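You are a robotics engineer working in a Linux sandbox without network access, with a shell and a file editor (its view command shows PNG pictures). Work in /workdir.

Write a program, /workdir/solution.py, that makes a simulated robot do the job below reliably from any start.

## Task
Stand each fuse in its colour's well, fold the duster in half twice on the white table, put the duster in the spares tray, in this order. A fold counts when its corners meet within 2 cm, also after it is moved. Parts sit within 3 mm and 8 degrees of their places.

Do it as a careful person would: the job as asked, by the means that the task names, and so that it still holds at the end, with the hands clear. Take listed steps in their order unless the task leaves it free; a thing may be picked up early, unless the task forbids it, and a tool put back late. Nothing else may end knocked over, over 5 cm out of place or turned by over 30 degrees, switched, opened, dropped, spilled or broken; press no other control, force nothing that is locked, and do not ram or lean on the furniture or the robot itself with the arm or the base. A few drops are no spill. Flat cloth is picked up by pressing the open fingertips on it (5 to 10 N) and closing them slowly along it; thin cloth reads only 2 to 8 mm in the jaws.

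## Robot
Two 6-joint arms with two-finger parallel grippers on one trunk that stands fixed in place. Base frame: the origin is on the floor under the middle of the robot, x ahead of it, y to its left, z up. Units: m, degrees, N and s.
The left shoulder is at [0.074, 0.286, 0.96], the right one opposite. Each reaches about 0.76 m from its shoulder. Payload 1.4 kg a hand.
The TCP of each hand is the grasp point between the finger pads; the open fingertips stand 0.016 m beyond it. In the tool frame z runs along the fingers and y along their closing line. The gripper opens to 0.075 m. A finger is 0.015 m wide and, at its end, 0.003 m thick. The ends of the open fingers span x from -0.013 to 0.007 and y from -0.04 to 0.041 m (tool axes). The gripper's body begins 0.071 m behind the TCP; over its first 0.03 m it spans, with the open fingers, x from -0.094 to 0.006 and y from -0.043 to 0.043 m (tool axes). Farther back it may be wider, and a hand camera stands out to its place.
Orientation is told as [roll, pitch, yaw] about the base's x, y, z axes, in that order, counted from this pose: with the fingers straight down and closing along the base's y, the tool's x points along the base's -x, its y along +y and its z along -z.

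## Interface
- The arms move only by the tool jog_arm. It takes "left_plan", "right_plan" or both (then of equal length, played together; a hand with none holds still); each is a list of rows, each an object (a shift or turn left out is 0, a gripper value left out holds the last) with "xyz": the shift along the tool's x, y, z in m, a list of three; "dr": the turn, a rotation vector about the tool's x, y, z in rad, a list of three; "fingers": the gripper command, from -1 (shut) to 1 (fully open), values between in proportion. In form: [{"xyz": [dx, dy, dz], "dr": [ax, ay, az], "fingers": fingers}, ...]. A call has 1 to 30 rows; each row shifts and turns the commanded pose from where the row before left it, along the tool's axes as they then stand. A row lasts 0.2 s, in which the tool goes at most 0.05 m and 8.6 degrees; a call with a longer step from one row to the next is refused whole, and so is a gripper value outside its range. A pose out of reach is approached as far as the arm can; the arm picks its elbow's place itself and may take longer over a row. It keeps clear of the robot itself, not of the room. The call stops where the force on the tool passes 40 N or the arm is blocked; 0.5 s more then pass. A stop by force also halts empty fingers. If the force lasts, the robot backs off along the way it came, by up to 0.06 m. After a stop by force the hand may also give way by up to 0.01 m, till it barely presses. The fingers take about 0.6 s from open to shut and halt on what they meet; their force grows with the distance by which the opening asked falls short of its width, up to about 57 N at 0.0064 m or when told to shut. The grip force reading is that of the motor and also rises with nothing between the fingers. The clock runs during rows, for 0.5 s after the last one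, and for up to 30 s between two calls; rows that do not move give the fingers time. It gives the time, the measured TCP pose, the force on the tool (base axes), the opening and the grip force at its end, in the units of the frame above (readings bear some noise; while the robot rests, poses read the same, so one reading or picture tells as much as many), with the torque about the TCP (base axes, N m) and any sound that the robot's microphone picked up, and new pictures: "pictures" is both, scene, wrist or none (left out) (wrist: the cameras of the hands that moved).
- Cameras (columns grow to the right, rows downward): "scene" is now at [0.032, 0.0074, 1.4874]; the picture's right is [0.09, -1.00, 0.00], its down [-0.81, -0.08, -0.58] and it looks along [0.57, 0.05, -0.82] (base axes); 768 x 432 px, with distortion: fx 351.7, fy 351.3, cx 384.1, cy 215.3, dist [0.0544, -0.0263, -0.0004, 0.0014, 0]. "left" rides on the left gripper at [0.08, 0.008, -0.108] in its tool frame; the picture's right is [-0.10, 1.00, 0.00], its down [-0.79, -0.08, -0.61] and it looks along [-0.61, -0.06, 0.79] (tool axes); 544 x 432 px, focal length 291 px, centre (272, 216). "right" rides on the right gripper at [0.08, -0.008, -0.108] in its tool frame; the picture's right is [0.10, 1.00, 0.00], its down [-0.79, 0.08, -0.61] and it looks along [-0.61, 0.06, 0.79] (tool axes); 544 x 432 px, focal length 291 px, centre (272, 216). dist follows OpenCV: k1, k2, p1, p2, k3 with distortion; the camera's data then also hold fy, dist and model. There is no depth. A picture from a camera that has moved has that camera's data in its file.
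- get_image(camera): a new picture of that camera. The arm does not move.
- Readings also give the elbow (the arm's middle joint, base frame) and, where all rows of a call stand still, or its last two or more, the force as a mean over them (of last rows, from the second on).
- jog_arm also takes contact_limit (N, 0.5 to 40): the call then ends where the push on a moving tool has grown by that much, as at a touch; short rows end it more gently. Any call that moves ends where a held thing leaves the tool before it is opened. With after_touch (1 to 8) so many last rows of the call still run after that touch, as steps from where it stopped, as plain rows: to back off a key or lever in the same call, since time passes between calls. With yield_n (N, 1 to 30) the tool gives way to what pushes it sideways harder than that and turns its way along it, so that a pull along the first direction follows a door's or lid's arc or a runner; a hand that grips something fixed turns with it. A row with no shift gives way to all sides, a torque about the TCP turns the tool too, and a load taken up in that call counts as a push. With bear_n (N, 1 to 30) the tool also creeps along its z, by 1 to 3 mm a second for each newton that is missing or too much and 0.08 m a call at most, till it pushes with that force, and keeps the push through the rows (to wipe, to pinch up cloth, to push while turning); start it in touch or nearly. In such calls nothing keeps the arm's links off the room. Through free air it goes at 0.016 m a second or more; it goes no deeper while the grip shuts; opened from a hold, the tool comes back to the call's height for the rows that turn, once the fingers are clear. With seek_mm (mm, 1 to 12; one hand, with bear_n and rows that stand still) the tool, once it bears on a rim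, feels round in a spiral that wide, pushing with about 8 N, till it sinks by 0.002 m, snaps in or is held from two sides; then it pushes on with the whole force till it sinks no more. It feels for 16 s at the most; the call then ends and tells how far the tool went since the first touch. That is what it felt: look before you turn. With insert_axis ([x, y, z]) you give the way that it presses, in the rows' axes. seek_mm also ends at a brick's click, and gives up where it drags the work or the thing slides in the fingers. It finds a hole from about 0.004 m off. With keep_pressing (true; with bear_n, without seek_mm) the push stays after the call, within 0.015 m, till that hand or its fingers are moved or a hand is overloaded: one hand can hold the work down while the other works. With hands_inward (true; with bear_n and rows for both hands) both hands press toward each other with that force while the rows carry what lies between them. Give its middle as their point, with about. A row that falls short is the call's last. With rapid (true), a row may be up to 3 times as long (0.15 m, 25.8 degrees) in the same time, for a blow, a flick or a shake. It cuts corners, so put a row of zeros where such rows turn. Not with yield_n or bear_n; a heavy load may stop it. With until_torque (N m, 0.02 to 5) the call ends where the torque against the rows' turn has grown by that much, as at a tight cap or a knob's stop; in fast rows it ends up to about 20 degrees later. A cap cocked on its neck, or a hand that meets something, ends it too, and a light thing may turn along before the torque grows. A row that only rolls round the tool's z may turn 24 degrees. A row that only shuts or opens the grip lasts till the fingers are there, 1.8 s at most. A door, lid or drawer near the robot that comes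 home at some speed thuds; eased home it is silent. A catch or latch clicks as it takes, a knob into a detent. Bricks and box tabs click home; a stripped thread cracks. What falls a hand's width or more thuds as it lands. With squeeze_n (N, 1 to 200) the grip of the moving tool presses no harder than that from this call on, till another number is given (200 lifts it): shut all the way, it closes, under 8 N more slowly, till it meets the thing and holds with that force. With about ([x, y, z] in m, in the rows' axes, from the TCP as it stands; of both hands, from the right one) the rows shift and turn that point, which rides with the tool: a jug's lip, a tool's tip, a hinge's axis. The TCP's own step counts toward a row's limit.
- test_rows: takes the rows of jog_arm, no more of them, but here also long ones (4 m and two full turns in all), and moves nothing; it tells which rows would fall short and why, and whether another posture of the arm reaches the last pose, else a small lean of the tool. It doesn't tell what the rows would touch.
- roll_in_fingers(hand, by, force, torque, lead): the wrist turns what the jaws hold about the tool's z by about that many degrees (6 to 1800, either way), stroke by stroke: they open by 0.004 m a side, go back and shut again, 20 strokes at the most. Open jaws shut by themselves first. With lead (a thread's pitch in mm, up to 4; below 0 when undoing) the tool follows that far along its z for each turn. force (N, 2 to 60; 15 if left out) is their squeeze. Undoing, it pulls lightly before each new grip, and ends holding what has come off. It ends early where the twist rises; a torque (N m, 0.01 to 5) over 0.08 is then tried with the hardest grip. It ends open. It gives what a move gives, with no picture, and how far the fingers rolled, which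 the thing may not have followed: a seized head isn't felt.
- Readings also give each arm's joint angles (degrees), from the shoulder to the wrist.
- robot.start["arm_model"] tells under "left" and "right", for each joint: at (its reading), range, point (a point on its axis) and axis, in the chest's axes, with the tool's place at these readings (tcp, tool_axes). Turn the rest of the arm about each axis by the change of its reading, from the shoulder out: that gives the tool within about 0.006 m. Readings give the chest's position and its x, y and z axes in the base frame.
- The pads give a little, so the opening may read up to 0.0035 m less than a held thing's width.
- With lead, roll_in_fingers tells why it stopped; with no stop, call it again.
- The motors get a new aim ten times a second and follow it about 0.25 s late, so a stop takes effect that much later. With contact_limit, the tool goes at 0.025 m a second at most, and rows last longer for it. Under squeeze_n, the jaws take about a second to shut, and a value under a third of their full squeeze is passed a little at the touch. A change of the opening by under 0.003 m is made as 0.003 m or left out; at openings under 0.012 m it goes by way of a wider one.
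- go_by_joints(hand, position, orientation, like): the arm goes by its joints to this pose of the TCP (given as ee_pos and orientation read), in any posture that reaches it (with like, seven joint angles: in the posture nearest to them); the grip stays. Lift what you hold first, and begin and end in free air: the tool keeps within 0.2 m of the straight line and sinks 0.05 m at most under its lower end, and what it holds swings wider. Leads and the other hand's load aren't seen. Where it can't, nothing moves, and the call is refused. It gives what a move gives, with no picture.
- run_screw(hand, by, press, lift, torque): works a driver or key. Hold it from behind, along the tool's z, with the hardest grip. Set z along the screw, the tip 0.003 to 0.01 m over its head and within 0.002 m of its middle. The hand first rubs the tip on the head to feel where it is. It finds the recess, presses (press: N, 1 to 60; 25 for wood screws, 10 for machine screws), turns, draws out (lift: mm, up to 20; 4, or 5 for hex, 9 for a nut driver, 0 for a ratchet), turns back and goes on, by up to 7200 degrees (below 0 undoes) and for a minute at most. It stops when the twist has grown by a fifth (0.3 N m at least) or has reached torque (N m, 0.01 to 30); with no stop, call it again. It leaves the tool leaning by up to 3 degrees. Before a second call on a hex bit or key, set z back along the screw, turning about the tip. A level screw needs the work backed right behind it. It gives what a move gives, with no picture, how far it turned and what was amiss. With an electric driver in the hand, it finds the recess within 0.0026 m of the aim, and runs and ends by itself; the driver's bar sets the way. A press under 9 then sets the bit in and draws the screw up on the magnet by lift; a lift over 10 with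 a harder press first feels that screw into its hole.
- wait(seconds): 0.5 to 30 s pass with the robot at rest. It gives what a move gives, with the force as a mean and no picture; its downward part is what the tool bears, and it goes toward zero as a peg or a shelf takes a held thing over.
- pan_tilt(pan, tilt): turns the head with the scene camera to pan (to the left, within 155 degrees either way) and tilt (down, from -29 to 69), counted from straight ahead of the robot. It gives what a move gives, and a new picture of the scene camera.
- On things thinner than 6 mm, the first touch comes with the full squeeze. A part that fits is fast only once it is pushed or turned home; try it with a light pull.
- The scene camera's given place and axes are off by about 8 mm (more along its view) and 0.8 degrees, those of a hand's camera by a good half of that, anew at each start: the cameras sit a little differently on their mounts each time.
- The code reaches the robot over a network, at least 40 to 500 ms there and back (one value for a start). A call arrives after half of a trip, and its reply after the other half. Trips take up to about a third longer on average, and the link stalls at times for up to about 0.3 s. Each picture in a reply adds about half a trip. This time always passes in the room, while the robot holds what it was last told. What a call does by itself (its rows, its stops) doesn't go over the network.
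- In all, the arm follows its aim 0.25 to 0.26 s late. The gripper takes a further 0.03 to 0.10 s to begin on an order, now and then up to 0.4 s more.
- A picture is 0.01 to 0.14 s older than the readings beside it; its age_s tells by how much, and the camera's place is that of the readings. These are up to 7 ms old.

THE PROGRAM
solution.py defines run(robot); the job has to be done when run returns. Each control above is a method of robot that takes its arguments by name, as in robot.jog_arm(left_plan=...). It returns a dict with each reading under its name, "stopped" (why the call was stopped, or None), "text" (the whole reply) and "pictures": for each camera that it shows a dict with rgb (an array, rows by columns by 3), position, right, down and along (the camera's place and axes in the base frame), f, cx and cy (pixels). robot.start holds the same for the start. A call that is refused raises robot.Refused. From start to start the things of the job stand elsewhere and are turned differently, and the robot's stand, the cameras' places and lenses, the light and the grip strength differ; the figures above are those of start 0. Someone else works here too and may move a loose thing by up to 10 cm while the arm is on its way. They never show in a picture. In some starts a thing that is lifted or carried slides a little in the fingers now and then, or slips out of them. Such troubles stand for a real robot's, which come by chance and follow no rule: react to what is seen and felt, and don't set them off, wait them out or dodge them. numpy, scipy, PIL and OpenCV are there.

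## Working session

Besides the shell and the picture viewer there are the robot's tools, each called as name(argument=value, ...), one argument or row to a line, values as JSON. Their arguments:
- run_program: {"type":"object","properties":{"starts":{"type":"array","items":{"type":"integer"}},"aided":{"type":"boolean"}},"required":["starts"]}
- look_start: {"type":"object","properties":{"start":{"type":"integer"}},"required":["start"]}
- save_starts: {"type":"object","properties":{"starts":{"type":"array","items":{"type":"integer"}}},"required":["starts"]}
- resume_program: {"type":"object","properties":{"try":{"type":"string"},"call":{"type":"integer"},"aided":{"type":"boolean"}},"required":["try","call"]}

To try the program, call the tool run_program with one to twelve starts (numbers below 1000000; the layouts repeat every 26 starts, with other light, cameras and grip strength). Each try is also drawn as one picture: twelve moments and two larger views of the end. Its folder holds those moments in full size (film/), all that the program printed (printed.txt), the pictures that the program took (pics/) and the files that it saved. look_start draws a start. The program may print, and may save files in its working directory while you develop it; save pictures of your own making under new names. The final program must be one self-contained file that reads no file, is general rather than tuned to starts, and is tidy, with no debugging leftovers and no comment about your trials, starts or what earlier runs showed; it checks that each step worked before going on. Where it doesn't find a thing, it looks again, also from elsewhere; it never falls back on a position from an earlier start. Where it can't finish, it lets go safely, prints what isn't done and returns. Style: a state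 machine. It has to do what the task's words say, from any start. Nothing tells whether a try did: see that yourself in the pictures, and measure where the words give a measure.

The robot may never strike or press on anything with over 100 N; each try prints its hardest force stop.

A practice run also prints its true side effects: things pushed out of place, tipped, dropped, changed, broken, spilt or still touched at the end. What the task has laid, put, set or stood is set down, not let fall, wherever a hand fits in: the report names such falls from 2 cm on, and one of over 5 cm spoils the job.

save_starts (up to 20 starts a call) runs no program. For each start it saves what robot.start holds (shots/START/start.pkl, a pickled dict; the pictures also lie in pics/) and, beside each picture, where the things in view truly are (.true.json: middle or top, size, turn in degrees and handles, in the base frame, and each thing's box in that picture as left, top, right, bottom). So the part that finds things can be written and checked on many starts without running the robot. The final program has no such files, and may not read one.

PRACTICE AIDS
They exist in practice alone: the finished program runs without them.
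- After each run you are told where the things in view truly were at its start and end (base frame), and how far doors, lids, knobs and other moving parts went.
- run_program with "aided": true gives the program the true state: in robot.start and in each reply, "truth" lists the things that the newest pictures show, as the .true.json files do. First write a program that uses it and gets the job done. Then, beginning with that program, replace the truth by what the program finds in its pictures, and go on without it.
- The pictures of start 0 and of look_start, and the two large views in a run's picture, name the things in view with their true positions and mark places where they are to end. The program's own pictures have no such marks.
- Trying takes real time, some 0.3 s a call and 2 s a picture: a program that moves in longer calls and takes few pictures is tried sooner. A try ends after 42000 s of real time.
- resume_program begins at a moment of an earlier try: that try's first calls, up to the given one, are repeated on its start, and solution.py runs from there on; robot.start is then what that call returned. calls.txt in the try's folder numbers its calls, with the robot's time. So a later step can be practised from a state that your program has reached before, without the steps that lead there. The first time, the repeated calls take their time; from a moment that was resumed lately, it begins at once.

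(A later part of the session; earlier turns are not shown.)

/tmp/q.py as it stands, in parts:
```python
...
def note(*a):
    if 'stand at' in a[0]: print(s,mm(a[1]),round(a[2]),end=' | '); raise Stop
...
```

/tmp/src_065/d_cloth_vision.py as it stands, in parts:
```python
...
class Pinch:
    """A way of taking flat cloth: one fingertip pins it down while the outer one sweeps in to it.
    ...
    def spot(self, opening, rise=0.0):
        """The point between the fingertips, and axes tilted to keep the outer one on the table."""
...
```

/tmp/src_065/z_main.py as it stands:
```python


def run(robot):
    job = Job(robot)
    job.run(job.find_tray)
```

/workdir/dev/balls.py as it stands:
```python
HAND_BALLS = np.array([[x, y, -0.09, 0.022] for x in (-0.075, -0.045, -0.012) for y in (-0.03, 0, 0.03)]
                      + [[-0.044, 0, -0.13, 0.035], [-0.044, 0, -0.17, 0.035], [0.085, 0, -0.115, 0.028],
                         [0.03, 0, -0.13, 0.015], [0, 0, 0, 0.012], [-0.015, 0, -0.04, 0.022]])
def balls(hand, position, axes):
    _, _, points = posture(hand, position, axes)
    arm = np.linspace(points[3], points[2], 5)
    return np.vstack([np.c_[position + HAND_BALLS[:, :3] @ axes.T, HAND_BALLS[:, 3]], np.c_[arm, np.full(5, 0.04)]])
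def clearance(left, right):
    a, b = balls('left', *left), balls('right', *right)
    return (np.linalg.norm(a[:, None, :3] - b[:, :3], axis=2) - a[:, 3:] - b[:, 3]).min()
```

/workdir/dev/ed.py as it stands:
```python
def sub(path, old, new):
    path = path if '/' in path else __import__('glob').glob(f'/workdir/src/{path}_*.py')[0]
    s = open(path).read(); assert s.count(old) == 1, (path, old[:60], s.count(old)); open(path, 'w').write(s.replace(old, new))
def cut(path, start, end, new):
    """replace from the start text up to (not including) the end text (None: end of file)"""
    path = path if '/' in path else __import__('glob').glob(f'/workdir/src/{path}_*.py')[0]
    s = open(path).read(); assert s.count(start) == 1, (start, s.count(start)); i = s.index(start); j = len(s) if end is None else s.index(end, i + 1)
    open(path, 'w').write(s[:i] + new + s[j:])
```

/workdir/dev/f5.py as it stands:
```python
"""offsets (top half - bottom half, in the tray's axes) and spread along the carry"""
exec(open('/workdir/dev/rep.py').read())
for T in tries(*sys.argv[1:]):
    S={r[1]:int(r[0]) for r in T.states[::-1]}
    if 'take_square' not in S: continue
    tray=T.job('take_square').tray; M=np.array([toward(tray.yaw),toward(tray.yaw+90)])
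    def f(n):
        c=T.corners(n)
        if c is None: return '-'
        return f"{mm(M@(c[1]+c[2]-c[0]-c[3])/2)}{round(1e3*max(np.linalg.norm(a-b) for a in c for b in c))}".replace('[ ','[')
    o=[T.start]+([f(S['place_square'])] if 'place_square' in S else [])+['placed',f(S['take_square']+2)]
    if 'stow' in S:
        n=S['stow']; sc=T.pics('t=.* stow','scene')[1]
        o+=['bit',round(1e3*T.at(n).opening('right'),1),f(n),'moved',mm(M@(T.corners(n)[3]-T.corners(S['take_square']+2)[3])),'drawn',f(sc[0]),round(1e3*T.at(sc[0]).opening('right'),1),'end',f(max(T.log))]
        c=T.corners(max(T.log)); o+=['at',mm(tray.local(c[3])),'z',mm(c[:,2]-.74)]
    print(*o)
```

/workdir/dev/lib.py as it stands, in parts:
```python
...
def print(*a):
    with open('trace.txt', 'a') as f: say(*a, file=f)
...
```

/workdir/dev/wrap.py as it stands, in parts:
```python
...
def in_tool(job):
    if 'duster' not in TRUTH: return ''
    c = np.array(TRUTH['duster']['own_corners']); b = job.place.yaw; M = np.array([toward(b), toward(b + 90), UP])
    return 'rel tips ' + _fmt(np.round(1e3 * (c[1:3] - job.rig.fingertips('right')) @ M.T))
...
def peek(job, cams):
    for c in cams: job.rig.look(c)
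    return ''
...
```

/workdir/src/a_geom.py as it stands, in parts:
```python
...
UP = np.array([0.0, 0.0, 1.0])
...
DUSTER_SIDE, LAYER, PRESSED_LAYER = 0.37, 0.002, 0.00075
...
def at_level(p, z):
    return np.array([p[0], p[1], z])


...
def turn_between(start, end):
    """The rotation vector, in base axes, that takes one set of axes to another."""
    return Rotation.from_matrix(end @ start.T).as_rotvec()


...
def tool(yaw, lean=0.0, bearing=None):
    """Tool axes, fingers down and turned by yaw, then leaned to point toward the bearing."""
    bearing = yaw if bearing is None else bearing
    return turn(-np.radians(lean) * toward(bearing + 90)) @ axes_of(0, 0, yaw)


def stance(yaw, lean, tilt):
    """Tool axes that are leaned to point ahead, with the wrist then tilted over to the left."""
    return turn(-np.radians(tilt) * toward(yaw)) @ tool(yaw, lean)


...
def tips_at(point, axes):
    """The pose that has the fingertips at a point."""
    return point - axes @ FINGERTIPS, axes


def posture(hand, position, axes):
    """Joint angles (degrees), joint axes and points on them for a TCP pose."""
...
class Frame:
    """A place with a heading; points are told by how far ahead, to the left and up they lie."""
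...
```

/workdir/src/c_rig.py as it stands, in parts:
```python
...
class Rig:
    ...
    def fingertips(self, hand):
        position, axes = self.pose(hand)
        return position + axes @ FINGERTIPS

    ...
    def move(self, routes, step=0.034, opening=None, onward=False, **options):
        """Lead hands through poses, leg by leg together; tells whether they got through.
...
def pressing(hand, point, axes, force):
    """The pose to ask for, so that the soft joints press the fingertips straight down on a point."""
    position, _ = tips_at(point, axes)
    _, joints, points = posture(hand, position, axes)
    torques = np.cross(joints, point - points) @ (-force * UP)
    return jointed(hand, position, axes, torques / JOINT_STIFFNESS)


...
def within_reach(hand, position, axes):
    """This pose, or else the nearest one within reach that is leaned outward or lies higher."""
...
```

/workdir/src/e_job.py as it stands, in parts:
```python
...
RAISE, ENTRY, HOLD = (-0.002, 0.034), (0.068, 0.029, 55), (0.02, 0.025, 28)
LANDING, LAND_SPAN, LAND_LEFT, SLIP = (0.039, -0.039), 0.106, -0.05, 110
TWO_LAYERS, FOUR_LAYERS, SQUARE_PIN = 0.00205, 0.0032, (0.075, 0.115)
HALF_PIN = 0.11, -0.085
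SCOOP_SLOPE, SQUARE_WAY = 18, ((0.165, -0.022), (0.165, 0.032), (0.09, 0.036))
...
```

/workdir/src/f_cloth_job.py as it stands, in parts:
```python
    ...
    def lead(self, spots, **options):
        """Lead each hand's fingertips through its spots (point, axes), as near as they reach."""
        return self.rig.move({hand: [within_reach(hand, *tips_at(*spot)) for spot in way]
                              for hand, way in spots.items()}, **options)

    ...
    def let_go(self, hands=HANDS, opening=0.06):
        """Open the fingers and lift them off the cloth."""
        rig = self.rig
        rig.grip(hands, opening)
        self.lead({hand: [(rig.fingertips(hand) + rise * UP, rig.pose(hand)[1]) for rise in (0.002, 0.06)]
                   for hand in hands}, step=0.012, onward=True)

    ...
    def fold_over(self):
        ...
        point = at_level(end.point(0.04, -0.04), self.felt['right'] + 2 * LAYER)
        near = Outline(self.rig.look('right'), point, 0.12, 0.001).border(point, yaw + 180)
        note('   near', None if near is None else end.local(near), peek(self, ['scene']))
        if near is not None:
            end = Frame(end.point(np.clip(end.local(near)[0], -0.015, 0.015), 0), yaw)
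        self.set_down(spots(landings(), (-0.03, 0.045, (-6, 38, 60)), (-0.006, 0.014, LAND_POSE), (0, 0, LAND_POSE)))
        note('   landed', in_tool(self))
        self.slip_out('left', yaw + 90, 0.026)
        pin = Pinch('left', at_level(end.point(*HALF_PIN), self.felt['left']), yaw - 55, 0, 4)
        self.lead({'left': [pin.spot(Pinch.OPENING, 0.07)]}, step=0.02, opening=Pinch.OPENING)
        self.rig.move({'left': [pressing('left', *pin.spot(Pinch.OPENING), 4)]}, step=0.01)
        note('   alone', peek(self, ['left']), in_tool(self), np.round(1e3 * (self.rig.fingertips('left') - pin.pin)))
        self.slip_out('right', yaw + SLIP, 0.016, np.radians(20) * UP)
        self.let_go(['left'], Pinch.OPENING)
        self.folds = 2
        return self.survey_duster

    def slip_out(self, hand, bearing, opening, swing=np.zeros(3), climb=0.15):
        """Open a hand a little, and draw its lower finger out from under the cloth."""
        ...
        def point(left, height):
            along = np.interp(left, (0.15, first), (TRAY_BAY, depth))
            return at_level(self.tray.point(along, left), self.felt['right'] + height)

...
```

```bash
cd /workdir && for s in 065_start477 065_start492 065_start493 065_start523 063_start427 063_start430; do echo $s; sed -n '/t=.* fold_over/,/survey \[/p' runs/$s/trace.txt | grep -v "TRUTH\|pic\|arrive" | sed 's/out of reach, approached as far as the arm can//' | cut -c1-190; done; sed -n 1,200p src/a_geom.py
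```

```text
065_start477
#265 t=596 fold_over
   stack [0.401 0.1649 0.7412] 9.373 (0.0464, -0.261) rel tips [[-14 1 36] [-18 -2 43]]
   near (-0.01269, -0.04) 
   aimed {left: [538.7 144.5 759.4], right: [431 138.5 752.9]} 
   landed rel tips [[-10 19 33] [-13 21 38]]
   released 
  #280 ! left hand : row 8 (row 8: the arm would meet the other arm; short by 0.009 m and 1.0 degrees)
   alone  rel tips [[-10 19 33] [-13 21 38]] [-4 3 8]
  #283 ! right hand : row 2 (row 2: the arm would meet the other arm; short by 0.009 m and 3.0 degrees)
   released 
#286 t=631 survey_duster
survey [0.4286 -0.0074 0.7382] 10.49 size 0.1871 0.1962 1.013
065_start492
#240 t=480 fold_over
   stack [0.4305 0.1577 0.7361] 9.086 (0.02161, -0.2608) rel tips [[-20 2 29] [-27 3 20]]
   near (-0.001413, -0.04) 
   aimed {left: [570.6 133.6 758.8], right: [462.1 133.8 757.1]} 
   landed rel tips [[-16 2 31] [-18 -6 33]]
   released 
   alone  rel tips [[-16 2 31] [-18 -6 33]] [-7 4 0]
  #258 ! right hand : row 2 (row 2: the arm would meet the other arm; short by 0.008 m and 2.0 degrees)
   released 
#261 t=513 survey_duster
survey [0.4625 -0.0297 0.7331] 10.18 size 0.1918 0.194 1.018
065_start493
#202 t=440 fold_over
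   stack [0.39 0.1598 0.7428] 11.23 (0.04822, -0.2701) rel tips [[-11 8 29] [-15 6 34]]
   near (-0.006876, -0.04) 
   aimed {left: [531.2 143.1 760.3], right: [428.7 137.5 761.8]} 
   landed rel tips [[-16 17 25] [-17 23 30]]
   released 
  #217 ! left hand : row 9 (row 9: the arm would meet the other arm; short by 0.005 m and 0.0 degrees)
   alone  rel tips [[-16 17 25] [-17 22 30]] [-5 6 2]
  #220 ! right hand : row 1 (row 1: the arm would meet the other arm; short by 0.009 m and 3.0 degrees)
   released 
#223 t=481 survey_duster
survey [0.4507 -0.0069 0.7398] 24.07 size 0.1901 0.1959 1.015
065_start523
#368 t=680 fold_over
   stack [0.3793 0.1515 0.7466] 15.54 (0.03915, -0.2604) rel tips [[-30 -1 27] [-30 -5 27]]
   near (-0.007961, -0.04) 
   aimed {left: [519.6 147.4 757.8], right: [417.2 133.6 762.9]} 
   landed rel tips [[-29 4 23] [-27 7 25]]
   released 
   alone  rel tips [[-29 4 23] [-27 7 25]] [2 3 3]
  #386 ! right hand : row 8 (row 8: the arm would meet the other arm; short by 0.007 m and 1.0 degrees)
   released 
#389 t=714 survey_duster
survey [0.4689 -0.0179 0.7436] 32.2 size 0.1971 0.186 0.9995
063_start427
#115 t=238 fold_over
   stack [0.3986 0.171 0.7386] 9.369 (0.0392, -0.2762) rel tips [[-14 8 32] [-17 6 36]]
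   near (-0.004553, -0.04) 
  #121 ! right hand : row 1 (row 1: the arm would meet the other arm; short by 0.008 m and 0.0 degrees)
   aimed {left: [538.6 149.1 751.7], right: [437.4 144.3 755.1]} 
   landed rel tips [[-22 18 27] [-24 23 31]]
   released 
   alone rel tips [[-23 18 26] [-25 22 31]]
   released 
#132 t=273 survey_duster
survey [0.4506 0.0194 0.7356] 22.17 size 0.1914 0.1902 1.006
063_start430
#119 t=236 fold_over
   stack [0.3928 0.1583 0.7422] 9.694 (0.04202, -0.2693) rel tips [[-19 -10 28] [-23 -12 33]]
   near (-0.007376, -0.04) 
  #125 ! left hand : row 4 (row 4: the arm would meet the other arm; short by 0.005 m and 1.0 degrees)
   aimed {left: [532.5 133.2 754], right: [425.3 129.6 758.6]} 
   landed rel tips [[-14 -3 22] [-15 3 28]]
   released 
   alone rel tips [[-15 -4 23] [-16 2 29]]
   released 
#136 t=266 survey_duster
survey [0.4332 -0.0195 0.7392] 17.1 size 0.1923 0.189 1.011
"""Stand the fuses in their wells, fold the duster twice and lay it in the spares tray.

The job is a state machine (class Job, at the end). Both arms and all three cameras are first
calibrated against the coloured rings of the wells, so that everything afterwards is measured
and commanded in one frame, which is the base frame as far as it can be told.
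"""
import collections
import copy
import itertools

import cv2
import numpy as np
from scipy import ndimage
from scipy.spatial.transform import Rotation

HANDS = ('left', 'right')
SIDE = {'left': 1, 'right': -1}
COLOURS = ('green', 'red', 'blue', 'yellow', 'white')
UP = np.array([0.0, 0.0, 1.0])

# The robot (m).
ARM_BASE = {'left': np.array([0.06, 0.3, 0.96]), 'right': np.array([0.06, -0.3, 0.96])}
SHOULDER_OFFSET, UPPER_ARM, FOREARM, WRIST_LINK = 0.02, 0.264, 0.2523, 0.0735
ELBOW_STRAIGHT = 13.76                        # the elbow's reading when the arm is straight
WRIST_IN_TOOL = np.array([-0.044, 0.0, -0.167])
CAMERA_IN_TOOL = np.array([0.08, 0.0, -0.108])
FINGERTIPS = np.array([0.002, 0.0, 0.016])
OPEN_APEXES = np.array([[0.0046, -0.0398, 0.0158], [0.0046, 0.0398, 0.0158]])  # as the camera sees
FULL_OPENING = 0.075
JOINT_STIFFNESS = np.array([80.0, 80, 80, 40, 10, 10])      # N m per rad
STAND_FRONT, STAND_TOP = 0.175, 0.92          # the plate that carries the arms

# The things (m).
FUSE_LENGTH, FUSE_CAP, FUSE_BEVEL = 0.058, 0.014, 0.0003
FUSE_RADIUS, FUSE_BODY, FUSE_DOT = 0.011, 0.0108, 0.005     # radii of caps, body and coloured dot
RING_RADIUS, WELL_RADIUS, WELL_PITCH = 0.0211, 0.012, 0.051
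WELL_TOP, WELL_FLOOR = 0.0222, 0.004          # over the table
TRAY_FRONT, TRAY_BACK, TRAY_HALF_WIDTH, TRAY_HEIGHT = -0.033, 0.287, 0.128, 0.03  # from the wells
TRAY_BAY = 0.158                              # from the wells to the middle of the duster's bay
TABLE_FRONT, TABLE_BACK, TABLE_RIGHT, TABLE_LEFT = -0.137, 0.46, -0.23, 0.83     # from the middle well
DUSTER_SIDE, LAYER, PRESSED_LAYER = 0.37, 0.002, 0.00075


class Trouble(Exception):
    """A step that cannot be finished."""


# ---------------------------------------------------------------------------------- geometry

def unit(v):
    v = np.asarray(v, float)
    return v / max(np.linalg.norm(v), 1e-12)


def flat(v):
    return np.asarray(v, float) * [1, 1, 0]


def gap(a, b):
    """The level distance between two points."""
    return float(np.linalg.norm(flat(a) - flat(b)))


def at_level(p, z):
    return np.array([p[0], p[1], z])


def toward(degrees):
    return np.array([np.cos(np.radians(degrees)), np.sin(np.radians(degrees)), 0.0])


def heading(v):
    return float(np.degrees(np.arctan2(v[1], v[0])))


def wrapped(degrees, period=360):
    return (degrees + period / 2) % period - period / 2


def turn(vector):
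    return Rotation.from_rotvec(vector).as_matrix()


def turn_between(start, end):
    """The rotation vector, in base axes, that takes one set of axes to another."""
    return Rotation.from_matrix(end @ start.T).as_rotvec()


def axes_of(roll, pitch, yaw):
    return Rotation.from_euler('xyz', [roll, pitch, yaw], degrees=True).as_matrix() * [-1, 1, -1]


def tool(yaw, lean=0.0, bearing=None):
    """Tool axes, fingers down and turned by yaw, then leaned to point toward the bearing."""
    bearing = yaw if bearing is None else bearing
    return turn(-np.radians(lean) * toward(bearing + 90)) @ axes_of(0, 0, yaw)


def stance(yaw, lean, tilt):
    """Tool axes that are leaned to point ahead, with the wrist then tilted over to the left."""
    return turn(-np.radians(tilt) * toward(yaw)) @ tool(yaw, lean)


def sidelong(bearing, slope, roll):
    """Tool axes that point along a bearing, down a slope. Rolled by 90, they close upright."""
    axes = tool(bearing, 90 - slope)
    return turn(-np.radians(roll) * axes[:, 2]) @ axes


def tips_at(point, axes):
    """The pose that has the fingertips at a point."""
    return point - axes @ FINGERTIPS, axes


def posture(hand, position, axes):
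    """Joint angles (degrees), joint axes and points on them for a TCP pose."""
    wrist = position + axes @ WRIST_IN_TOOL
    out = unit(flat(wrist - ARM_BASE[hand]))
    side = np.cross(UP, out)
    link = unit(axes[:, 2] - side * (axes[:, 2] @ side))
    shoulder = ARM_BASE[hand] + SHOULDER_OFFSET * out
    knuckle = wrist - WRIST_LINK * link
    span = knuckle - shoulder
    cosine = (span @ span - UPPER_ARM ** 2 - FOREARM ** 2) / (2 * UPPER_ARM * FOREARM)
    bend = np.arccos(np.clip(cosine, -1, 1))
    lift = np.arctan2(span @ out, span[2]) - np.arctan2(FOREARM * np.sin(bend),
                                                       UPPER_ARM + FOREARM * np.cos(bend))
    elbow = shoulder + UPPER_ARM * (np.sin(lift) * out + np.cos(lift) * UP)
    pitch = np.arctan2(link @ out, link[2]) % (2 * np.pi) - lift - bend
    across = np.cross(side, link)
    roll = np.arctan2(np.cross(across, axes[:, 0]) @ axes[:, 2], across @ axes[:, 0])
    angles = np.degrees([np.arctan2(out[1], out[0]), lift, bend, pitch,
                         np.arcsin(axes[:, 2] @ side), roll])
    angles[2:4] += [ELBOW_STRAIGHT, -ELBOW_STRAIGHT]
    return (angles, np.array([UP, side, side, side, -across, axes[:, 2]]),
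            np.array([ARM_BASE[hand], shoulder, elbow, knuckle, wrist, wrist]))


def reachable(hand, position, axes, elbow=38):
    """Whether the arm takes this pose with its joints off their ends, and clear of its stand."""
    q = posture(hand, position, axes)[0]
    if not (q[1] < 110 and elbow < q[2] < 166 and abs(q[3]) < 83 and abs(q[4]) < 75
            and abs(q[5]) < 112):
        return False
    body = [CAMERA_IN_TOOL] + [[x, y, -0.085] for x in (-0.075, -0.01) for y in (-0.04, 0.04)]
    points = position + np.array(body) @ axes.T
    return bool(np.all((points[:, 0] > STAND_FRONT + 0.03) | (points[:, 2] > STAND_TOP + 0.03)))


def balanced(rgb):
    """A picture without its colour cast, which is told from its greyish parts."""
    pixels = np.float32(rgb[::4, ::4]).reshape(-1, 3)
    high, low = pixels.max(1), pixels.min(1)
    grey = np.vstack([pixels[(low > 0.65 * high) & (high > 50) & (high < 250)], np.ones(3)])
    gains = np.median(grey.mean(1, keepdims=True) / grey, 0)
    return cv2.transform(np.ascontiguousarray(rgb), np.diag(gains))


class View:
    """A picture with its camera's pose and lens."""

    def __init__(self, picture):
        self.rgb, self.edges = balanced(picture['rgb']), None
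        self.position = np.array(picture['position'], float)
        u, _, vt = np.linalg.svd(np.array([picture[k] for k in ('right', 'down', 'along')]).T)
        self.axes = u @ vt
        self.focal = np.array([picture['f'], picture.get('fy', picture['f'])])
        self.centre = np.array([picture['cx'], picture['cy']]) - 0.5
        self.dist = np.array(picture.get('dist', np.zeros(5)), float)

    def moved(self, shift, rotation, pivot=None):
        pivot = self.position if pivot is None else pivot
        other, matrix = copy.copy(self), turn(rotation)
        other.position = pivot + shift + matrix @ (self.position - pivot)
        other.axes = matrix @ self.axes
        return other

    def distorted(self, n):
        k1, k2, p1, p2, k3 = self.dist
        x, y = n[..., 0], n[..., 1]
        r2 = np.minimum(x * x + y * y, 2.0)
        gain = 1 + r2 * (k1 + r2 * (k2 + r2 * k3))
        return np.stack([x * gain + 2 * p1 * x * y + p2 * (r2 + 2 * x * x),
                         y * gain + 2 * p2 * x * y + p1 * (r2 + 2 * y * y)], -1)

    def project(self, points):
        local = (np.asarray(points) - self.position) @ self.axes
        n = local[..., :2] / np.maximum(local[..., 2:], 1e-3)
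        return (self.distorted(n) if self.dist.any() else n) * self.focal + self.centre

    def rays(self, pixels):
        n = seen = (np.asarray(pixels, float) - self.centre) / self.focal
        for _ in range(5 if self.dist.any() else 0):
            n = n + seen - self.distorted(n)
        return np.concatenate([n, np.ones_like(n[..., :1])], -1) @ self.axes.T

    def on_level(self, pixels, z):
        rays = self.rays(pixels)
        return self.position + rays * (z - self.position[2]) / np.minimum(rays[..., 2:], -1e-3)
```

```bash
cd /workdir && cat > /tmp/e.py <<'EOF'
from ed import *
sub('e', "(0.039, -0.039), 0.106, -0.05, 110", "(0.039, -0.033), 0.108, -0.044, 110")
sub('e', "HALF_PIN = 0.11, -0.085", "HALF_PIN = 0.125, -0.085")
sub('f', "self.felt['left']), yaw - 55, 0, 4)", "self.felt['left']), yaw - 95, 0, 4)")
EOF
PYTHONPATH=dev python /tmp/e.py; cat > /tmp/v.py <<'EOF'
exec(open('/workdir/dev/rep.py').read())
for o in ([.39,.16,.74],[.43,.158,.74],[.40,.23,.74]):
    end=Frame(o,10)
    for by in (55,75,95,110):
        p=Pinch('left',end.point(.125,-.085),10-by,0,4); print(o,by,p.lean,posture('left',*tips_at(*p.spot(.052)))[0].round())
    pose=tips_at(end.point(.147,-.044,.028),stance(10-26,0,50)); w=within_reach('left',*pose); print(np.degrees(turn_between(pose[1],w[1])).round(),posture('left',*w)[0].round())
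EOF
python /tmp/v.py; python dev/build.py extra=w1 && V=0 python dev/mock.py 3 c | tail -3
```

```text
[0.39, 0.16, 0.74] 55 8 [-24.  71.  42.  59.  -3.  21.]
[0.39, 0.16, 0.74] 75 6 [-25.  74.  37.  65.  -4.  40.]
[0.39, 0.16, 0.74] 95 4 [-27.  74.  38.  67.  -3.  58.]
[0.39, 0.16, 0.74] 110 0 [-28.  73.  39.  68.   0.  72.]
[ -6. -19.  -0.] [ -3.  77.  39.  61. -53.  21.]
[0.43, 0.158, 0.74] 55 16 [-22.  73.  38.  54.  -6.  23.]
[0.43, 0.158, 0.74] 75 18 [-21.  72.  40.  55. -12.  43.]
[0.43, 0.158, 0.74] 95 22 [-19.  74.  37.  60. -20.  64.]
[0.43, 0.158, 0.74] 110 50 [-10.  86.  21.  73. -50.  90.]
[ -9. -31.   0.] [ -2.  78.  38.  49. -55.  21.]
[0.4, 0.23, 0.74] 55 4 [-17.  72.  41.  64.  -2.  28.]
[0.4, 0.23, 0.74] 75 0 [-19.  76.  34.  70.   0.  46.]
[0.4, 0.23, 0.74] 95 0 [-20.  69.  47.  64.   0.  65.]
[0.4, 0.23, 0.74] 110 0 [-21.  65.  55.  60.   0.  79.]
[ -4. -24.   0.] [  5.  79.  32.  69. -51.  32.]
1998 lines
The job is done.
time 9.159191608428955
```

```bash
cd /workdir && cat > /tmp/e.py <<'EOF'
from ed import *
cut('f', "        pin = Pinch('left', at_level(end.point(*HALF_PIN)", "        self.folds = 2", '''        pin = at_level(end.point(*HALF_PIN), self.felt['left'] + 4 * PRESSED_LAYER)
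        axes = within_reach('left', *tips_at(pin, tool(yaw - 90)))[1]
        self.lead({'left': [(pin + 0.07 * UP, axes)]}, step=0.02, opening=0)
        self.rig.move({'left': [pressing('left', pin, axes, 4)]}, step=0.01)
        note('   alone', peek(self, ['left']), in_tool(self), np.round(1e3 * (self.rig.fingertips('left') - pin)))
        self.slip_out('right', yaw + SLIP, 0.016, np.radians(20) * UP)
        self.let_go(['left'], 0)
''')
EOF
PYTHONPATH=dev python /tmp/e.py; python dev/build.py extra=w1 && V=0 python dev/mock.py 3 c | tail -2
```

```text
1999 lines
The job is done.
time 9.220544815063477
```

run_program(
  starts=[547,549,550,551,552,554,555,557,558,560,564,565],
  aided=true,
)

```text
start 547: the program ran to its end; ended at 368 s after 178 calls; force stops 0; side effects: none; picture: runs/066_start547/film.png
truly, at the start (base frame, m): green spare fuse middle [0.306, -0.33, 0.769], turned -76.0 degrees; red spare fuse middle [0.301, -0.127, 0.769], turned -52.0 degrees; blue spare fuse middle [0.342, -0.467, 0.769], turned -68.0 degrees; yellow spare fuse middle [0.304, -0.233, 0.769], turned -93.0 degrees; white spare fuse middle [0.323, -0.42, 0.769], turned -92.0 degrees; duster middle [0.469, 0.184, 0.762], its own corners [[0.407, 0.269, 0.741], [0.392, 0.139, 0.768], [0.453, 0.082, 0.741], [0.573, 0.306, 0.741]], 29% lying open; white table top [0.533, -0.021, 0.74], turned -81.0 degrees; spares tray top [0.574, -0.318, 0.744], turned -81.0 degrees; spares tray middle [0.544, -0.323, 0.755], turned -81.0 degrees
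truly, at the end (base frame, m): green spare fuse middle [0.306, -0.33, 0.769], turned -76.0 degrees; red spare fuse middle [0.301, -0.127, 0.769], turned -52.0 degrees; blue spare fuse middle [0.342, -0.467, 0.769], turned -68.0 degrees; yellow spare fuse middle [0.304, -0.233, 0.769], turned -93.0 degrees; white spare fuse middle [0.323, -0.42, 0.769], turned -92.0 degrees; duster middle [0.57, -0.327, 0.749], its own corners [[0.486, -0.25, 0.746], [0.487, -0.22, 0.745], [0.489, -0.22, 0.747], [0.484, -0.253, 0.745]], 27% lying open; white table top [0.533, -0.021, 0.74], turned -81.0 degrees; spares tray top [0.574, -0.318, 0.744], turned -81.0 degrees; spares tray middle [0.544, -0.323, 0.755], turned -81.0 degrees
The job is done.

start 549: the program ran to its end; ended at 309 s after 172 calls; force stops 0; side effects: none; picture: runs/066_start549/film.png
truly, at the start (base frame, m): green spare fuse middle [0.298, -0.284, 0.769], turned -94.0 degrees; red spare fuse middle [0.269, -0.168, 0.769], turned -86.0 degrees; blue spare fuse middle [0.311, -0.423, 0.769], turned -100.0 degrees; yellow spare fuse middle [0.285, -0.218, 0.769], turned -92.0 degrees; white spare fuse middle [0.3, -0.333, 0.769], turned -75.0 degrees; duster middle [0.479, 0.199, 0.762], its own corners [[0.423, 0.288, 0.741], [0.398, 0.16, 0.768], [0.455, 0.098, 0.741], [0.592, 0.312, 0.741]], 29% lying open; white table top [0.527, -0.01, 0.74], turned -86.0 degrees; spares tray top [0.545, -0.31, 0.744], turned -86.0 degrees; spares tray middle [0.514, -0.312, 0.755], turned -86.0 degrees
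truly, at the end (base frame, m): green spare fuse middle [0.298, -0.284, 0.769], turned -94.0 degrees; red spare fuse middle [0.269, -0.168, 0.769], turned -86.0 degrees; blue spare fuse middle [0.311, -0.423, 0.769], turned -100.0 degrees; yellow spare fuse middle [0.285, -0.218, 0.769], turned -92.0 degrees; white spare fuse middle [0.3, -0.333, 0.769], turned -75.0 degrees; duster middle [0.539, -0.32, 0.749], its own corners [[0.435, -0.249, 0.751], [0.447, -0.247, 0.75], [0.442, -0.249, 0.752], [0.437, -0.249, 0.749]], 26% lying open; white table top [0.527, -0.01, 0.74], turned -86.0 degrees; spares tray top [0.545, -0.31, 0.744], turned -86.0 degrees; spares tray middle [0.514, -0.312, 0.755], turned -86.0 degrees
The job is done.

start 550: the program ran to its end; ended at 352 s after 164 calls; force stops 0; side effects: none; picture: runs/066_start550/film.png
truly, at the start (base frame, m): green spare fuse middle [0.323, -0.283, 0.769], turned -110.0 degrees; red spare fuse middle [0.284, -0.19, 0.769], turned -66.0 degrees; blue spare fuse middle [0.373, -0.461, 0.769], turned -56.0 degrees; yellow spare fuse middle [0.292, -0.111, 0.769], turned -104.0 degrees; white spare fuse middle [0.33, -0.337, 0.769], turned -80.0 degrees; duster middle [0.428, 0.215, 0.762], its own corners [[0.36, 0.296, 0.741], [0.353, 0.166, 0.768], [0.418, 0.112, 0.741], [0.524, 0.343, 0.741]], 29% lying open; white table top [0.504, 0.014, 0.74], turned -78.0 degrees; spares tray top [0.563, -0.28, 0.744], turned -78.0 degrees; spares tray middle [0.532, -0.286, 0.755], turned -78.0 degrees
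truly, at the end (base frame, m): green spare fuse middle [0.323, -0.283, 0.769], turned -110.0 degrees; red spare fuse middle [0.284, -0.19, 0.769], turned -66.0 degrees; blue spare fuse middle [0.373, -0.461, 0.769], turned -56.0 degrees; yellow spare fuse middle [0.292, -0.111, 0.769], turned -104.0 degrees; white spare fuse middle [0.33, -0.337, 0.769], turned -80.0 degrees; duster middle [0.424, 0.29, 0.743], its own corners [[0.293, 0.43, 0.765], [0.433, 0.26, 0.743], [0.385, 0.088, 0.741], [0.304, 0.439, 0.749]], 50% lying open; white table top [0.504, 0.014, 0.74], turned -78.0 degrees; spares tray top [0.563, -0.28, 0.744], turned -78.0 degrees; spares tray middle [0.532, -0.286, 0.755], turned -78.0 degrees
Not done: stand the fuses in their wells; fold the duster twice; put the duster in the tray

start 551: the program ran to its end; ended at 338 s after 182 calls; force stops 0; side effects: none; picture: runs/066_start551/film.png
truly, at the start (base frame, m): green spare fuse middle [0.278, -0.343, 0.769], turned -86.0 degrees; red spare fuse middle [0.401, -0.155, 0.769], turned -119.0 degrees; blue spare fuse middle [0.302, -0.462, 0.769], turned -82.0 degrees; yellow spare fuse middle [0.286, -0.249, 0.769], turned -69.0 degrees; white spare fuse middle [0.277, -0.414, 0.769], turned -82.0 degrees; duster middle [0.454, 0.16, 0.762], its own corners [[0.396, 0.248, 0.741], [0.374, 0.119, 0.768], [0.433, 0.059, 0.741], [0.563, 0.277, 0.741]], 29% lying open; white table top [0.508, -0.048, 0.74], turned -84.0 degrees; spares tray top [0.534, -0.346, 0.744], turned -84.0 degrees; spares tray middle [0.503, -0.35, 0.755], turned -84.0 degrees
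truly, at the end (base frame, m): green spare fuse middle [0.278, -0.343, 0.769], turned -86.0 degrees; red spare fuse middle [0.401, -0.155, 0.769], turned -119.0 degrees; blue spare fuse middle [0.302, -0.462, 0.769], turned -82.0 degrees; yellow spare fuse middle [0.286, -0.249, 0.769], turned -69.0 degrees; white spare fuse middle [0.277, -0.414, 0.769], turned -82.0 degrees; duster middle [0.53, -0.354, 0.749], its own corners [[0.441, -0.272, 0.746], [0.438, -0.269, 0.747], [0.438, -0.269, 0.753], [0.44, -0.276, 0.745]], 25% lying open; white table top [0.508, -0.048, 0.74], turned -84.0 degrees; spares tray top [0.534, -0.346, 0.744], turned -84.0 degrees; spares tray middle [0.503, -0.35, 0.755], turned -84.0 degrees
The job is done.

start 552: the program ran to its end; ended at 308 s after 179 calls; force stops 0; side effects: none; picture: runs/066_start552/film.png
truly, at the start (base frame, m): green spare fuse middle [0.244, -0.33, 0.769], turned -75.0 degrees; red spare fuse middle [0.279, -0.18, 0.769], turned -113.0 degrees; blue spare fuse middle [0.249, -0.452, 0.769], turned -67.0 degrees; yellow spare fuse middle [0.251, -0.22, 0.769], turned -80.0 degrees; white spare fuse middle [0.25, -0.405, 0.769], turned -85.0 degrees; duster middle [0.451, 0.155, 0.762], its own corners [[0.396, 0.244, 0.741], [0.37, 0.117, 0.768], [0.426, 0.054, 0.741], [0.565, 0.267, 0.741]], 29% lying open; white table top [0.497, -0.055, 0.74], turned -86.0 degrees; spares tray top [0.511, -0.355, 0.744], turned -86.0 degrees; spares tray middle [0.48, -0.357, 0.755], turned -86.0 degrees
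truly, at the end (base frame, m): green spare fuse middle [0.244, -0.33, 0.769], turned -75.0 degrees; red spare fuse middle [0.279, -0.18, 0.769], turned -113.0 degrees; blue spare fuse middle [0.249, -0.452, 0.769], turned -67.0 degrees; yellow spare fuse middle [0.251, -0.22, 0.769], turned -80.0 degrees; white spare fuse middle [0.25, -0.405, 0.769], turned -85.0 degrees; duster middle [0.51, -0.364, 0.749], its own corners [[0.414, -0.289, 0.747], [0.42, -0.28, 0.747], [0.418, -0.28, 0.749], [0.415, -0.291, 0.745]], 26% lying open; white table top [0.497, -0.055, 0.74], turned -86.0 degrees; spares tray top [0.511, -0.355, 0.744], turned -86.0 degrees; spares tray middle [0.48, -0.357, 0.755], turned -86.0 degrees
The job is done.

start 554: the program ran to its end; ended at 425 s after 193 calls; force stops 0; side effects: kit cloth is still touched; picture: runs/066_start554/film.png
truly, at the start (base frame, m): green spare fuse middle [0.317, -0.218, 0.769], turned -60.0 degrees; red spare fuse middle [0.285, -0.092, 0.769], turned -85.0 degrees; blue spare fuse middle [0.364, -0.336, 0.769], turned -61.0 degrees; yellow spare fuse middle [0.292, -0.139, 0.769], turned -83.0 degrees; white spare fuse middle [0.337, -0.283, 0.769], turned -91.0 degrees; duster middle [0.402, 0.316, 0.762], its own corners [[0.329, 0.391, 0.741], [0.331, 0.261, 0.768], [0.4, 0.212, 0.741], [0.488, 0.45, 0.741]], 29% lying open; white table top [0.493, 0.121, 0.74], turned -74.0 degrees; spares tray top [0.575, -0.167, 0.744], turned -74.0 degrees; spares tray middle [0.545, -0.176, 0.755], turned -74.0 degrees
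truly, at the end (base frame, m): green spare fuse middle [0.317, -0.218, 0.769], turned -60.0 degrees; red spare fuse middle [0.285, -0.092, 0.769], turned -85.0 degrees; yellow spare fuse middle [0.292, -0.139, 0.769], turned -83.0 degrees; white spare fuse middle [0.337, -0.283, 0.769], turned -91.0 degrees; duster middle [0.461, 0.208, 0.745], its own corners [[0.358, 0.267, 0.741], [0.346, 0.275, 0.741], [0.355, 0.263, 0.748], [0.374, 0.276, 0.741]], 26% lying open; white table top [0.493, 0.121, 0.74], turned -74.0 degrees; spares tray middle [0.545, -0.176, 0.755], turned -74.0 degrees
Not done: stand the fuses in their wells; fold the duster twice; put the duster in the tray

start 555: the program ran to its end; ended at 314 s after 146 calls; force stops 0; side effects: none; picture: runs/066_start555/film.png
truly, at the start (base frame, m): green spare fuse middle [0.271, -0.331, 0.769], turned -81.0 degrees; red spare fuse middle [0.283, -0.128, 0.769], turned -116.0 degrees; blue spare fuse middle [0.303, -0.453, 0.769], turned -103.0 degrees; yellow spare fuse middle [0.26, -0.198, 0.769], turned -113.0 degrees; white spare fuse middle [0.3, -0.408, 0.769], turned -74.0 degrees; duster middle [0.437, 0.182, 0.762], its own corners [[0.376, 0.267, 0.741], [0.359, 0.138, 0.768], [0.42, 0.08, 0.741], [0.542, 0.303, 0.741]], 29% lying open; white table top [0.5, -0.024, 0.74], turned -82.0 degrees; spares tray top [0.538, -0.321, 0.744], turned -82.0 degrees; spares tray middle [0.507, -0.326, 0.755], turned -82.0 degrees
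truly, at the end (base frame, m): green spare fuse middle [0.271, -0.331, 0.769], turned -81.0 degrees; red spare fuse middle [0.283, -0.128, 0.769], turned -116.0 degrees; blue spare fuse middle [0.303, -0.453, 0.769], turned -103.0 degrees; yellow spare fuse middle [0.26, -0.198, 0.769], turned -113.0 degrees; white spare fuse middle [0.3, -0.408, 0.769], turned -74.0 degrees; duster middle [0.55, 0.193, 0.748], its own corners [[0.381, 0.352, 0.741], [0.579, 0.331, 0.747], [0.617, 0.019, 0.755], [0.451, 0.139, 0.743]], 54% lying open; white table top [0.5, -0.024, 0.74], turned -82.0 degrees; spares tray top [0.538, -0.321, 0.744], turned -82.0 degrees; spares tray middle [0.507, -0.326, 0.755], turned -82.0 degrees
Not done: stand the fuses in their wells; fold the duster twice; put the duster in the tray

start 557: the program ran to its end; ended at 368 s after 175 calls; force stops 0; side effects: none; picture: runs/066_start557/film.png
truly, at the start (base frame, m): green spare fuse middle [0.34, -0.308, 0.769], turned -90.0 degrees; red spare fuse middle [0.375, -0.114, 0.769], turned -90.0 degrees; blue spare fuse middle [0.396, -0.472, 0.769], turned -76.0 degrees; yellow spare fuse middle [0.33, -0.229, 0.769], turned -88.0 degrees; white spare fuse middle [0.348, -0.383, 0.769], turned -77.0 degrees; duster middle [0.446, 0.207, 0.762], its own corners [[0.376, 0.285, 0.741], [0.373, 0.155, 0.768], [0.44, 0.104, 0.741], [0.538, 0.338, 0.741]], 29% lying open; white table top [0.529, 0.009, 0.74], turned -76.0 degrees; spares tray top [0.597, -0.283, 0.744], turned -76.0 degrees; spares tray middle [0.567, -0.291, 0.755], turned -76.0 degrees
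truly, at the end (base frame, m): green spare fuse middle [0.34, -0.308, 0.769], turned -90.0 degrees; red spare fuse middle [0.375, -0.114, 0.769], turned -90.0 degrees; blue spare fuse middle [0.396, -0.472, 0.769], turned -76.0 degrees; yellow spare fuse middle [0.33, -0.229, 0.769], turned -88.0 degrees; white spare fuse middle [0.348, -0.383, 0.769], turned -77.0 degrees; duster middle [0.403, 0.298, 0.744], its own corners [[0.279, 0.451, 0.747], [0.379, 0.102, 0.751], [0.413, 0.1, 0.741], [0.323, 0.462, 0.741]], 46% lying open; white table top [0.529, 0.009, 0.74], turned -76.0 degrees; spares tray top [0.597, -0.283, 0.744], turned -76.0 degrees; spares tray middle [0.567, -0.291, 0.755], turned -76.0 degrees
Not done: stand the fuses in their wells; fold the duster twice; put the duster in the tray

start 558: the program ran to its end; ended at 334 s after 199 calls; force stops 0; side effects: none; picture: runs/066_start558/film.png
truly, at the start (base frame, m): green spare fuse middle [0.278, -0.248, 0.769], turned -93.0 degrees; red spare fuse middle [0.289, -0.133, 0.769], turned -97.0 degrees; blue spare fuse middle [0.327, -0.425, 0.769], turned -71.0 degrees; yellow spare fuse middle [0.294, -0.201, 0.769], turned -89.0 degrees; white spare fuse middle [0.289, -0.311, 0.769], turned -88.0 degrees; duster middle [0.431, 0.251, 0.762], its own corners [[0.367, 0.334, 0.741], [0.355, 0.205, 0.768], [0.417, 0.148, 0.741], [0.533, 0.374, 0.741]], 29% lying open; white table top [0.499, 0.047, 0.74], turned -80.0 degrees; spares tray top [0.545, -0.249, 0.744], turned -80.0 degrees; spares tray middle [0.514, -0.254, 0.755], turned -80.0 degrees
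truly, at the end (base frame, m): green spare fuse middle [0.278, -0.248, 0.769], turned -93.0 degrees; red spare fuse middle [0.289, -0.133, 0.769], turned -97.0 degrees; blue spare fuse middle [0.327, -0.425, 0.769], turned -71.0 degrees; yellow spare fuse middle [0.294, -0.201, 0.769], turned -89.0 degrees; white spare fuse middle [0.289, -0.311, 0.769], turned -88.0 degrees; duster middle [0.542, -0.263, 0.75], its own corners [[0.441, -0.194, 0.746], [0.439, -0.181, 0.745], [0.438, -0.192, 0.751], [0.449, -0.192, 0.745]], 25% lying open; white table top [0.499, 0.047, 0.74], turned -80.0 degrees; spares tray top [0.545, -0.249, 0.744], turned -80.0 degrees; spares tray middle [0.514, -0.254, 0.755], turned -80.0 degrees
The job is done.

start 560: the program ran to its end; ended at 377 s after 191 calls; force stops 0; side effects: none; picture: runs/066_start560/film.png
truly, at the start (base frame, m): green spare fuse middle [0.334, -0.312, 0.769], turned -83.0 degrees; red spare fuse middle [0.346, -0.11, 0.769], turned -68.0 degrees; blue spare fuse middle [0.347, -0.473, 0.769], turned -62.0 degrees; yellow spare fuse middle [0.302, -0.183, 0.769], turned -58.0 degrees; white spare fuse middle [0.328, -0.248, 0.769], turned -64.0 degrees; duster middle [0.449, 0.201, 0.762], its own corners [[0.383, 0.283, 0.741], [0.373, 0.154, 0.768], [0.437, 0.098, 0.741], [0.548, 0.327, 0.741]], 29% lying open; white table top [0.521, -0.001, 0.74], turned -79.0 degrees; spares tray top [0.574, -0.296, 0.744], turned -79.0 degrees; spares tray middle [0.543, -0.302, 0.755], turned -79.0 degrees
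truly, at the end (base frame, m): green spare fuse middle [0.334, -0.312, 0.769], turned -83.0 degrees; red spare fuse middle [0.346, -0.11, 0.769], turned -68.0 degrees; blue spare fuse middle [0.347, -0.473, 0.769], turned -62.0 degrees; yellow spare fuse middle [0.302, -0.183, 0.769], turned -58.0 degrees; white spare fuse middle [0.328, -0.248, 0.769], turned -64.0 degrees; duster middle [0.57, -0.304, 0.749], its own corners [[0.478, -0.229, 0.747], [0.474, -0.224, 0.748], [0.474, -0.224, 0.757], [0.475, -0.232, 0.747]], 26% lying open; white table top [0.521, -0.001, 0.74], turned -79.0 degrees; spares tray top [0.574, -0.296, 0.744], turned -79.0 degrees; spares tray middle [0.543, -0.302, 0.755], turned -79.0 degrees
The job is done.

start 564: the program ran to its end; ended at 298 s after 172 calls; force stops 0; side effects: none; picture: runs/066_start564/film.png
truly, at the start (base frame, m): green spare fuse middle [0.299, -0.283, 0.769], turned -80.0 degrees; red spare fuse middle [0.252, -0.119, 0.769], turned -88.0 degrees; blue spare fuse middle [0.326, -0.393, 0.769], turned -78.0 degrees; yellow spare fuse middle [0.278, -0.201, 0.769], turned -99.0 degrees; white spare fuse middle [0.311, -0.342, 0.769], turned -83.0 degrees; duster middle [0.422, 0.238, 0.762], its own corners [[0.356, 0.319, 0.741], [0.347, 0.189, 0.768], [0.411, 0.135, 0.741], [0.52, 0.364, 0.741]], 29% lying open; white table top [0.496, 0.036, 0.74], turned -79.0 degrees; spares tray top [0.551, -0.259, 0.744], turned -79.0 degrees; spares tray middle [0.521, -0.265, 0.755], turned -79.0 degrees
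truly, at the end (base frame, m): green spare fuse middle [0.299, -0.283, 0.769], turned -80.0 degrees; red spare fuse middle [0.252, -0.119, 0.769], turned -88.0 degrees; blue spare fuse middle [0.326, -0.393, 0.769], turned -78.0 degrees; yellow spare fuse middle [0.278, -0.201, 0.769], turned -99.0 degrees; white spare fuse middle [0.311, -0.342, 0.769], turned -83.0 degrees; duster middle [0.547, -0.264, 0.749], its own corners [[0.445, -0.197, 0.746], [0.444, -0.195, 0.748], [0.441, -0.2, 0.749], [0.45, -0.196, 0.745]], 26% lying open; white table top [0.496, 0.036, 0.74], turned -79.0 degrees; spares tray top [0.551, -0.259, 0.744], turned -79.0 degrees; spares tray middle [0.521, -0.265, 0.755], turned -79.0 degrees
The job is done.

start 565: the program ran to its end; ended at 337 s after 175 calls; force stops 0; side effects: none; picture: runs/066_start565/film.png
truly, at the start (base frame, m): green spare fuse middle [0.291, -0.306, 0.769], turned -87.0 degrees; red spare fuse middle [0.353, -0.138, 0.769], turned -96.0 degrees; blue spare fuse middle [0.422, -0.507, 0.769], turned -84.0 degrees; yellow spare fuse middle [0.283, -0.181, 0.769], turned -100.0 degrees; white spare fuse middle [0.318, -0.396, 0.769], turned -75.0 degrees; duster middle [0.466, 0.178, 0.762], its own corners [[0.407, 0.265, 0.741], [0.388, 0.136, 0.768], [0.448, 0.077, 0.741], [0.573, 0.297, 0.741]], 29% lying open; white table top [0.525, -0.028, 0.74], turned -83.0 degrees; spares tray top [0.558, -0.326, 0.744], turned -83.0 degrees; spares tray middle [0.527, -0.33, 0.755], turned -83.0 degrees
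truly, at the end (base frame, m): green spare fuse middle [0.291, -0.306, 0.769], turned -87.0 degrees; red spare fuse middle [0.353, -0.138, 0.769], turned -96.0 degrees; blue spare fuse middle [0.422, -0.507, 0.769], turned -84.0 degrees; yellow spare fuse middle [0.283, -0.181, 0.769], turned -100.0 degrees; white spare fuse middle [0.318, -0.396, 0.769], turned -75.0 degrees; duster middle [0.557, -0.323, 0.749], its own corners [[0.473, -0.23, 0.746], [0.475, -0.234, 0.747], [0.476, -0.233, 0.749], [0.472, -0.235, 0.745]], 25% lying open; white table top [0.525, -0.028, 0.74], turned -83.0 degrees; spares tray top [0.558, -0.326, 0.744], turned -83.0 degrees; spares tray middle [0.527, -0.33, 0.755], turned -83.0 degrees
The job is done.
```

```bash
cd /workdir && python dev/f6.py 66; python dev/f5.py 66; grep -c "would meet" runs/066*/trace.txt | grep -v ":0"
```

```text
547 shift (19 -5) seen 19 jaw 2.5 inset (28 5) tip (33 -16) slid (-5 5) fin (-1 17) spread 21 z (6) yaw 14 size (191 197)
549 shift (15 -7) seen 19 jaw 2.5 inset (32 16) tip (39 -26) slid (-8 6) fin (9 -2) spread 14 z (10) yaw 15 size (198 187)
551 shift (20 -6) seen 20 jaw 2.5 inset (35 7) tip (24 -26) slid (-2 0) fin (-6 -6) spread 16 z (7) yaw 11 size (192 186)
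552 shift (23 -8) seen 22 jaw 2.6 inset (33 11) tip (37 -28) slid (-1 0) fin (3 -1) spread 8 z (5) yaw 10 size (193 186)
554 shift (59 -13) seen 45 jaw 2.7 inset (38 -4) tip (41 -24) slid (-2 8) fin (-15 1) spread 27 z (8) yaw 18 size (202 194)
558 shift (25 -4) seen 22 jaw 2.5 inset (28 -9) tip (18 -22) slid (-7 7) fin (-9 6) spread 17 z (7) yaw 18 size (194 191)
560 shift (21 -13) seen 20 jaw 2.5 inset (34 8) tip (19 -13) slid (-3 3) fin (-4 12) spread 17 z (13) yaw 12 size (187 189)
564 shift (31 -12) seen 25 jaw 2.6 inset (30 -5) tip (17 -15) slid (0 0) fin (-6 2) spread 12 z (5) yaw 5 size (194 190)
565 shift (18 -3) seen 17 jaw 2.4 inset (45 6) tip (47 -30) slid (-1 -1) fin (0 -13) spread 20 z (4) yaw 14 size (191 188)
547 [-3 17]21 placed [-2 19]22 bit 3.7 [-1 22]25 moved [0 1] drawn [8 19]35 3.7 end [7 31]33 at [76 75] z [6 5 7 5]
549 [10  1]14 placed [9 -1]14 bit 6.7 [8 -1]13 moved [-1  3] drawn [8 1]12 6.5 end [9 1]12 at [54 72] z [11 10 12  9]
551 [-5 -7]16 placed [-6 -5]15 bit 3.7 [-6 -3]13 moved [0 0] drawn [-2  5]11 3.7 end [-2  5]11 at [72 78] z [ 6  7 13  5]
552 [3 0]8 placed [3 2]9 bit 4.9 [4 4]12 moved [0 1] drawn [5 9]13 4.9 end [5 10]12 at [65 68] z [7 7 9 5]
554 [-15   1]27 placed [-15   2]28
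558 [-10   4]17 placed [-9  6]16 bit 10.8 [-9  7]16 moved [0 2] drawn [-6  9]16 10.8 end [-5  8]15 at [86 66] z [ 6  5 11  5]
560 [-4 12]17 placed [-4 12]17 bit 6.0 [-3 12]17 moved [-1  2] drawn [-1  6]12 5.9 end [-1  7]13 at [79 71] z [ 7  8 17  7]
564 [-6  3]12 placed [-6  2]12 bit 3.8 [-6  2]12 moved [0 1] drawn [-5  0]11 3.5 end [-5  0]11 at [72 71] z [6 8 9 5]
565 [ 2 -13]20 placed [ 1 -13]21 bit 6.6 [ 1 -13]20 moved [0 2] drawn [2 -3]12 6.6 end [3 -1]6 at [ 63 100] z [6 7 9 5]
runs/066_start547/trace.txt:1
runs/066_start549/trace.txt:1
runs/066_start551/trace.txt:1
runs/066_start552/trace.txt:2
runs/066_start554/trace.txt:1
runs/066_start555/trace.txt:4
runs/066_start558/trace.txt:1
runs/066_start560/trace.txt:2
runs/066_start564/trace.txt:2
runs/066_start565/trace.txt:1
```

```bash
cd /workdir && for s in 547 549 551 552 555 560 564; do echo $s; grep -B3 "would meet" runs/066_start$s/trace.txt | grep -v "TRUTH\|^--" | sed 's/out of reach, approached as far as the arm can//; s/the arm would meet/MEET/' | cut -c1-120; done
```

```text
547
   alone  rel tips [[-23 1 14] [-23 10 18]] [-4 4 -0]
  #138 ! right hand : row 9 (row 9: MEET the other arm; short by 0.008 m and 1.0 degrees)
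549
   alone  rel tips [[-24 14 12] [-31 17 21]] [-2 2 1]
  #133 ! right hand : row 6 (row 6: MEET the other arm; short by 0.006 m and 2.0 degrees)
551
   alone  rel tips [[-23 2 24] [-22 10 28]] [-2 2 1]
  #142 ! right hand : row 6 (row 6: MEET the other arm; short by 0.003 m and 1.0 degrees)
552
  #132 pic left
   released 
  #134 ! left hand : row 10 (row 10: MEET the other arm; short by 0.008 m and 1.0 degrees) the left forearm leant on som
   alone  rel tips [[-28 6 17] [-27 17 22]] [-2 5 3]
  #137 ! right hand : row 7 (row 7: MEET the other arm; short by 0.005 m and 2.0 degrees)
555
  #136 pic scene
survey [0.4573 0.0563 0.7441] 8.357 size 0.2346 0.286 1.148
#136 t=292 pinch_heap
  #137 ! right hand : row 28 (row 28: MEET the other arm; short by 0.011 m and 1.0 degrees)
  corner left ([649.5 355.4 741.5], [-9 -9 0], 0, 0.5141)
  #139 pic right
  corner right ([374.5 381.5 739.6], [-13 33 0], 0, 0.2767)
  #140 ! left hand : row 1 (row 1: MEET the other arm; short by 0.012 m and 1.0 degrees) right hand out of reach, approa
  #141 ! left hand : row 1 (row 1: MEET the other arm; short by 0.009 m and 1.0 degrees) right hand out of reach, approa
#141 t=301 drop_step
  #142 ! stops so far: 1
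  #143 ! right hand : row 1 (row 1: MEET the other arm; short by 0.013 m and 1.0 degrees) stops so far: 1
560
  #147 pic left
   released 
  #149 ! left hand : row 7 (row 7: MEET the other arm; short by 0.007 m and 1.0 degrees) the left forearm leant on somet
  #151 ! the left forearm leant on something, up to 5 N
  #152 ! right hand : row 1 (row 1: MEET the other arm; short by 0.006 m and 2.0 degrees) the left forearm leant on some
564
  #128 pic left
   released 
  #130 ! left hand : row 9 (row 9: MEET the other arm; short by 0.008 m and 0.0 degrees)
  #131 pic left
   alone  rel tips [[-13 -8 23] [-16 -3 28]] [-4 4 8]
  #133 ! right hand : row 1 (row 1: MEET the other arm; short by 0.008 m and 2.0 degrees)
```

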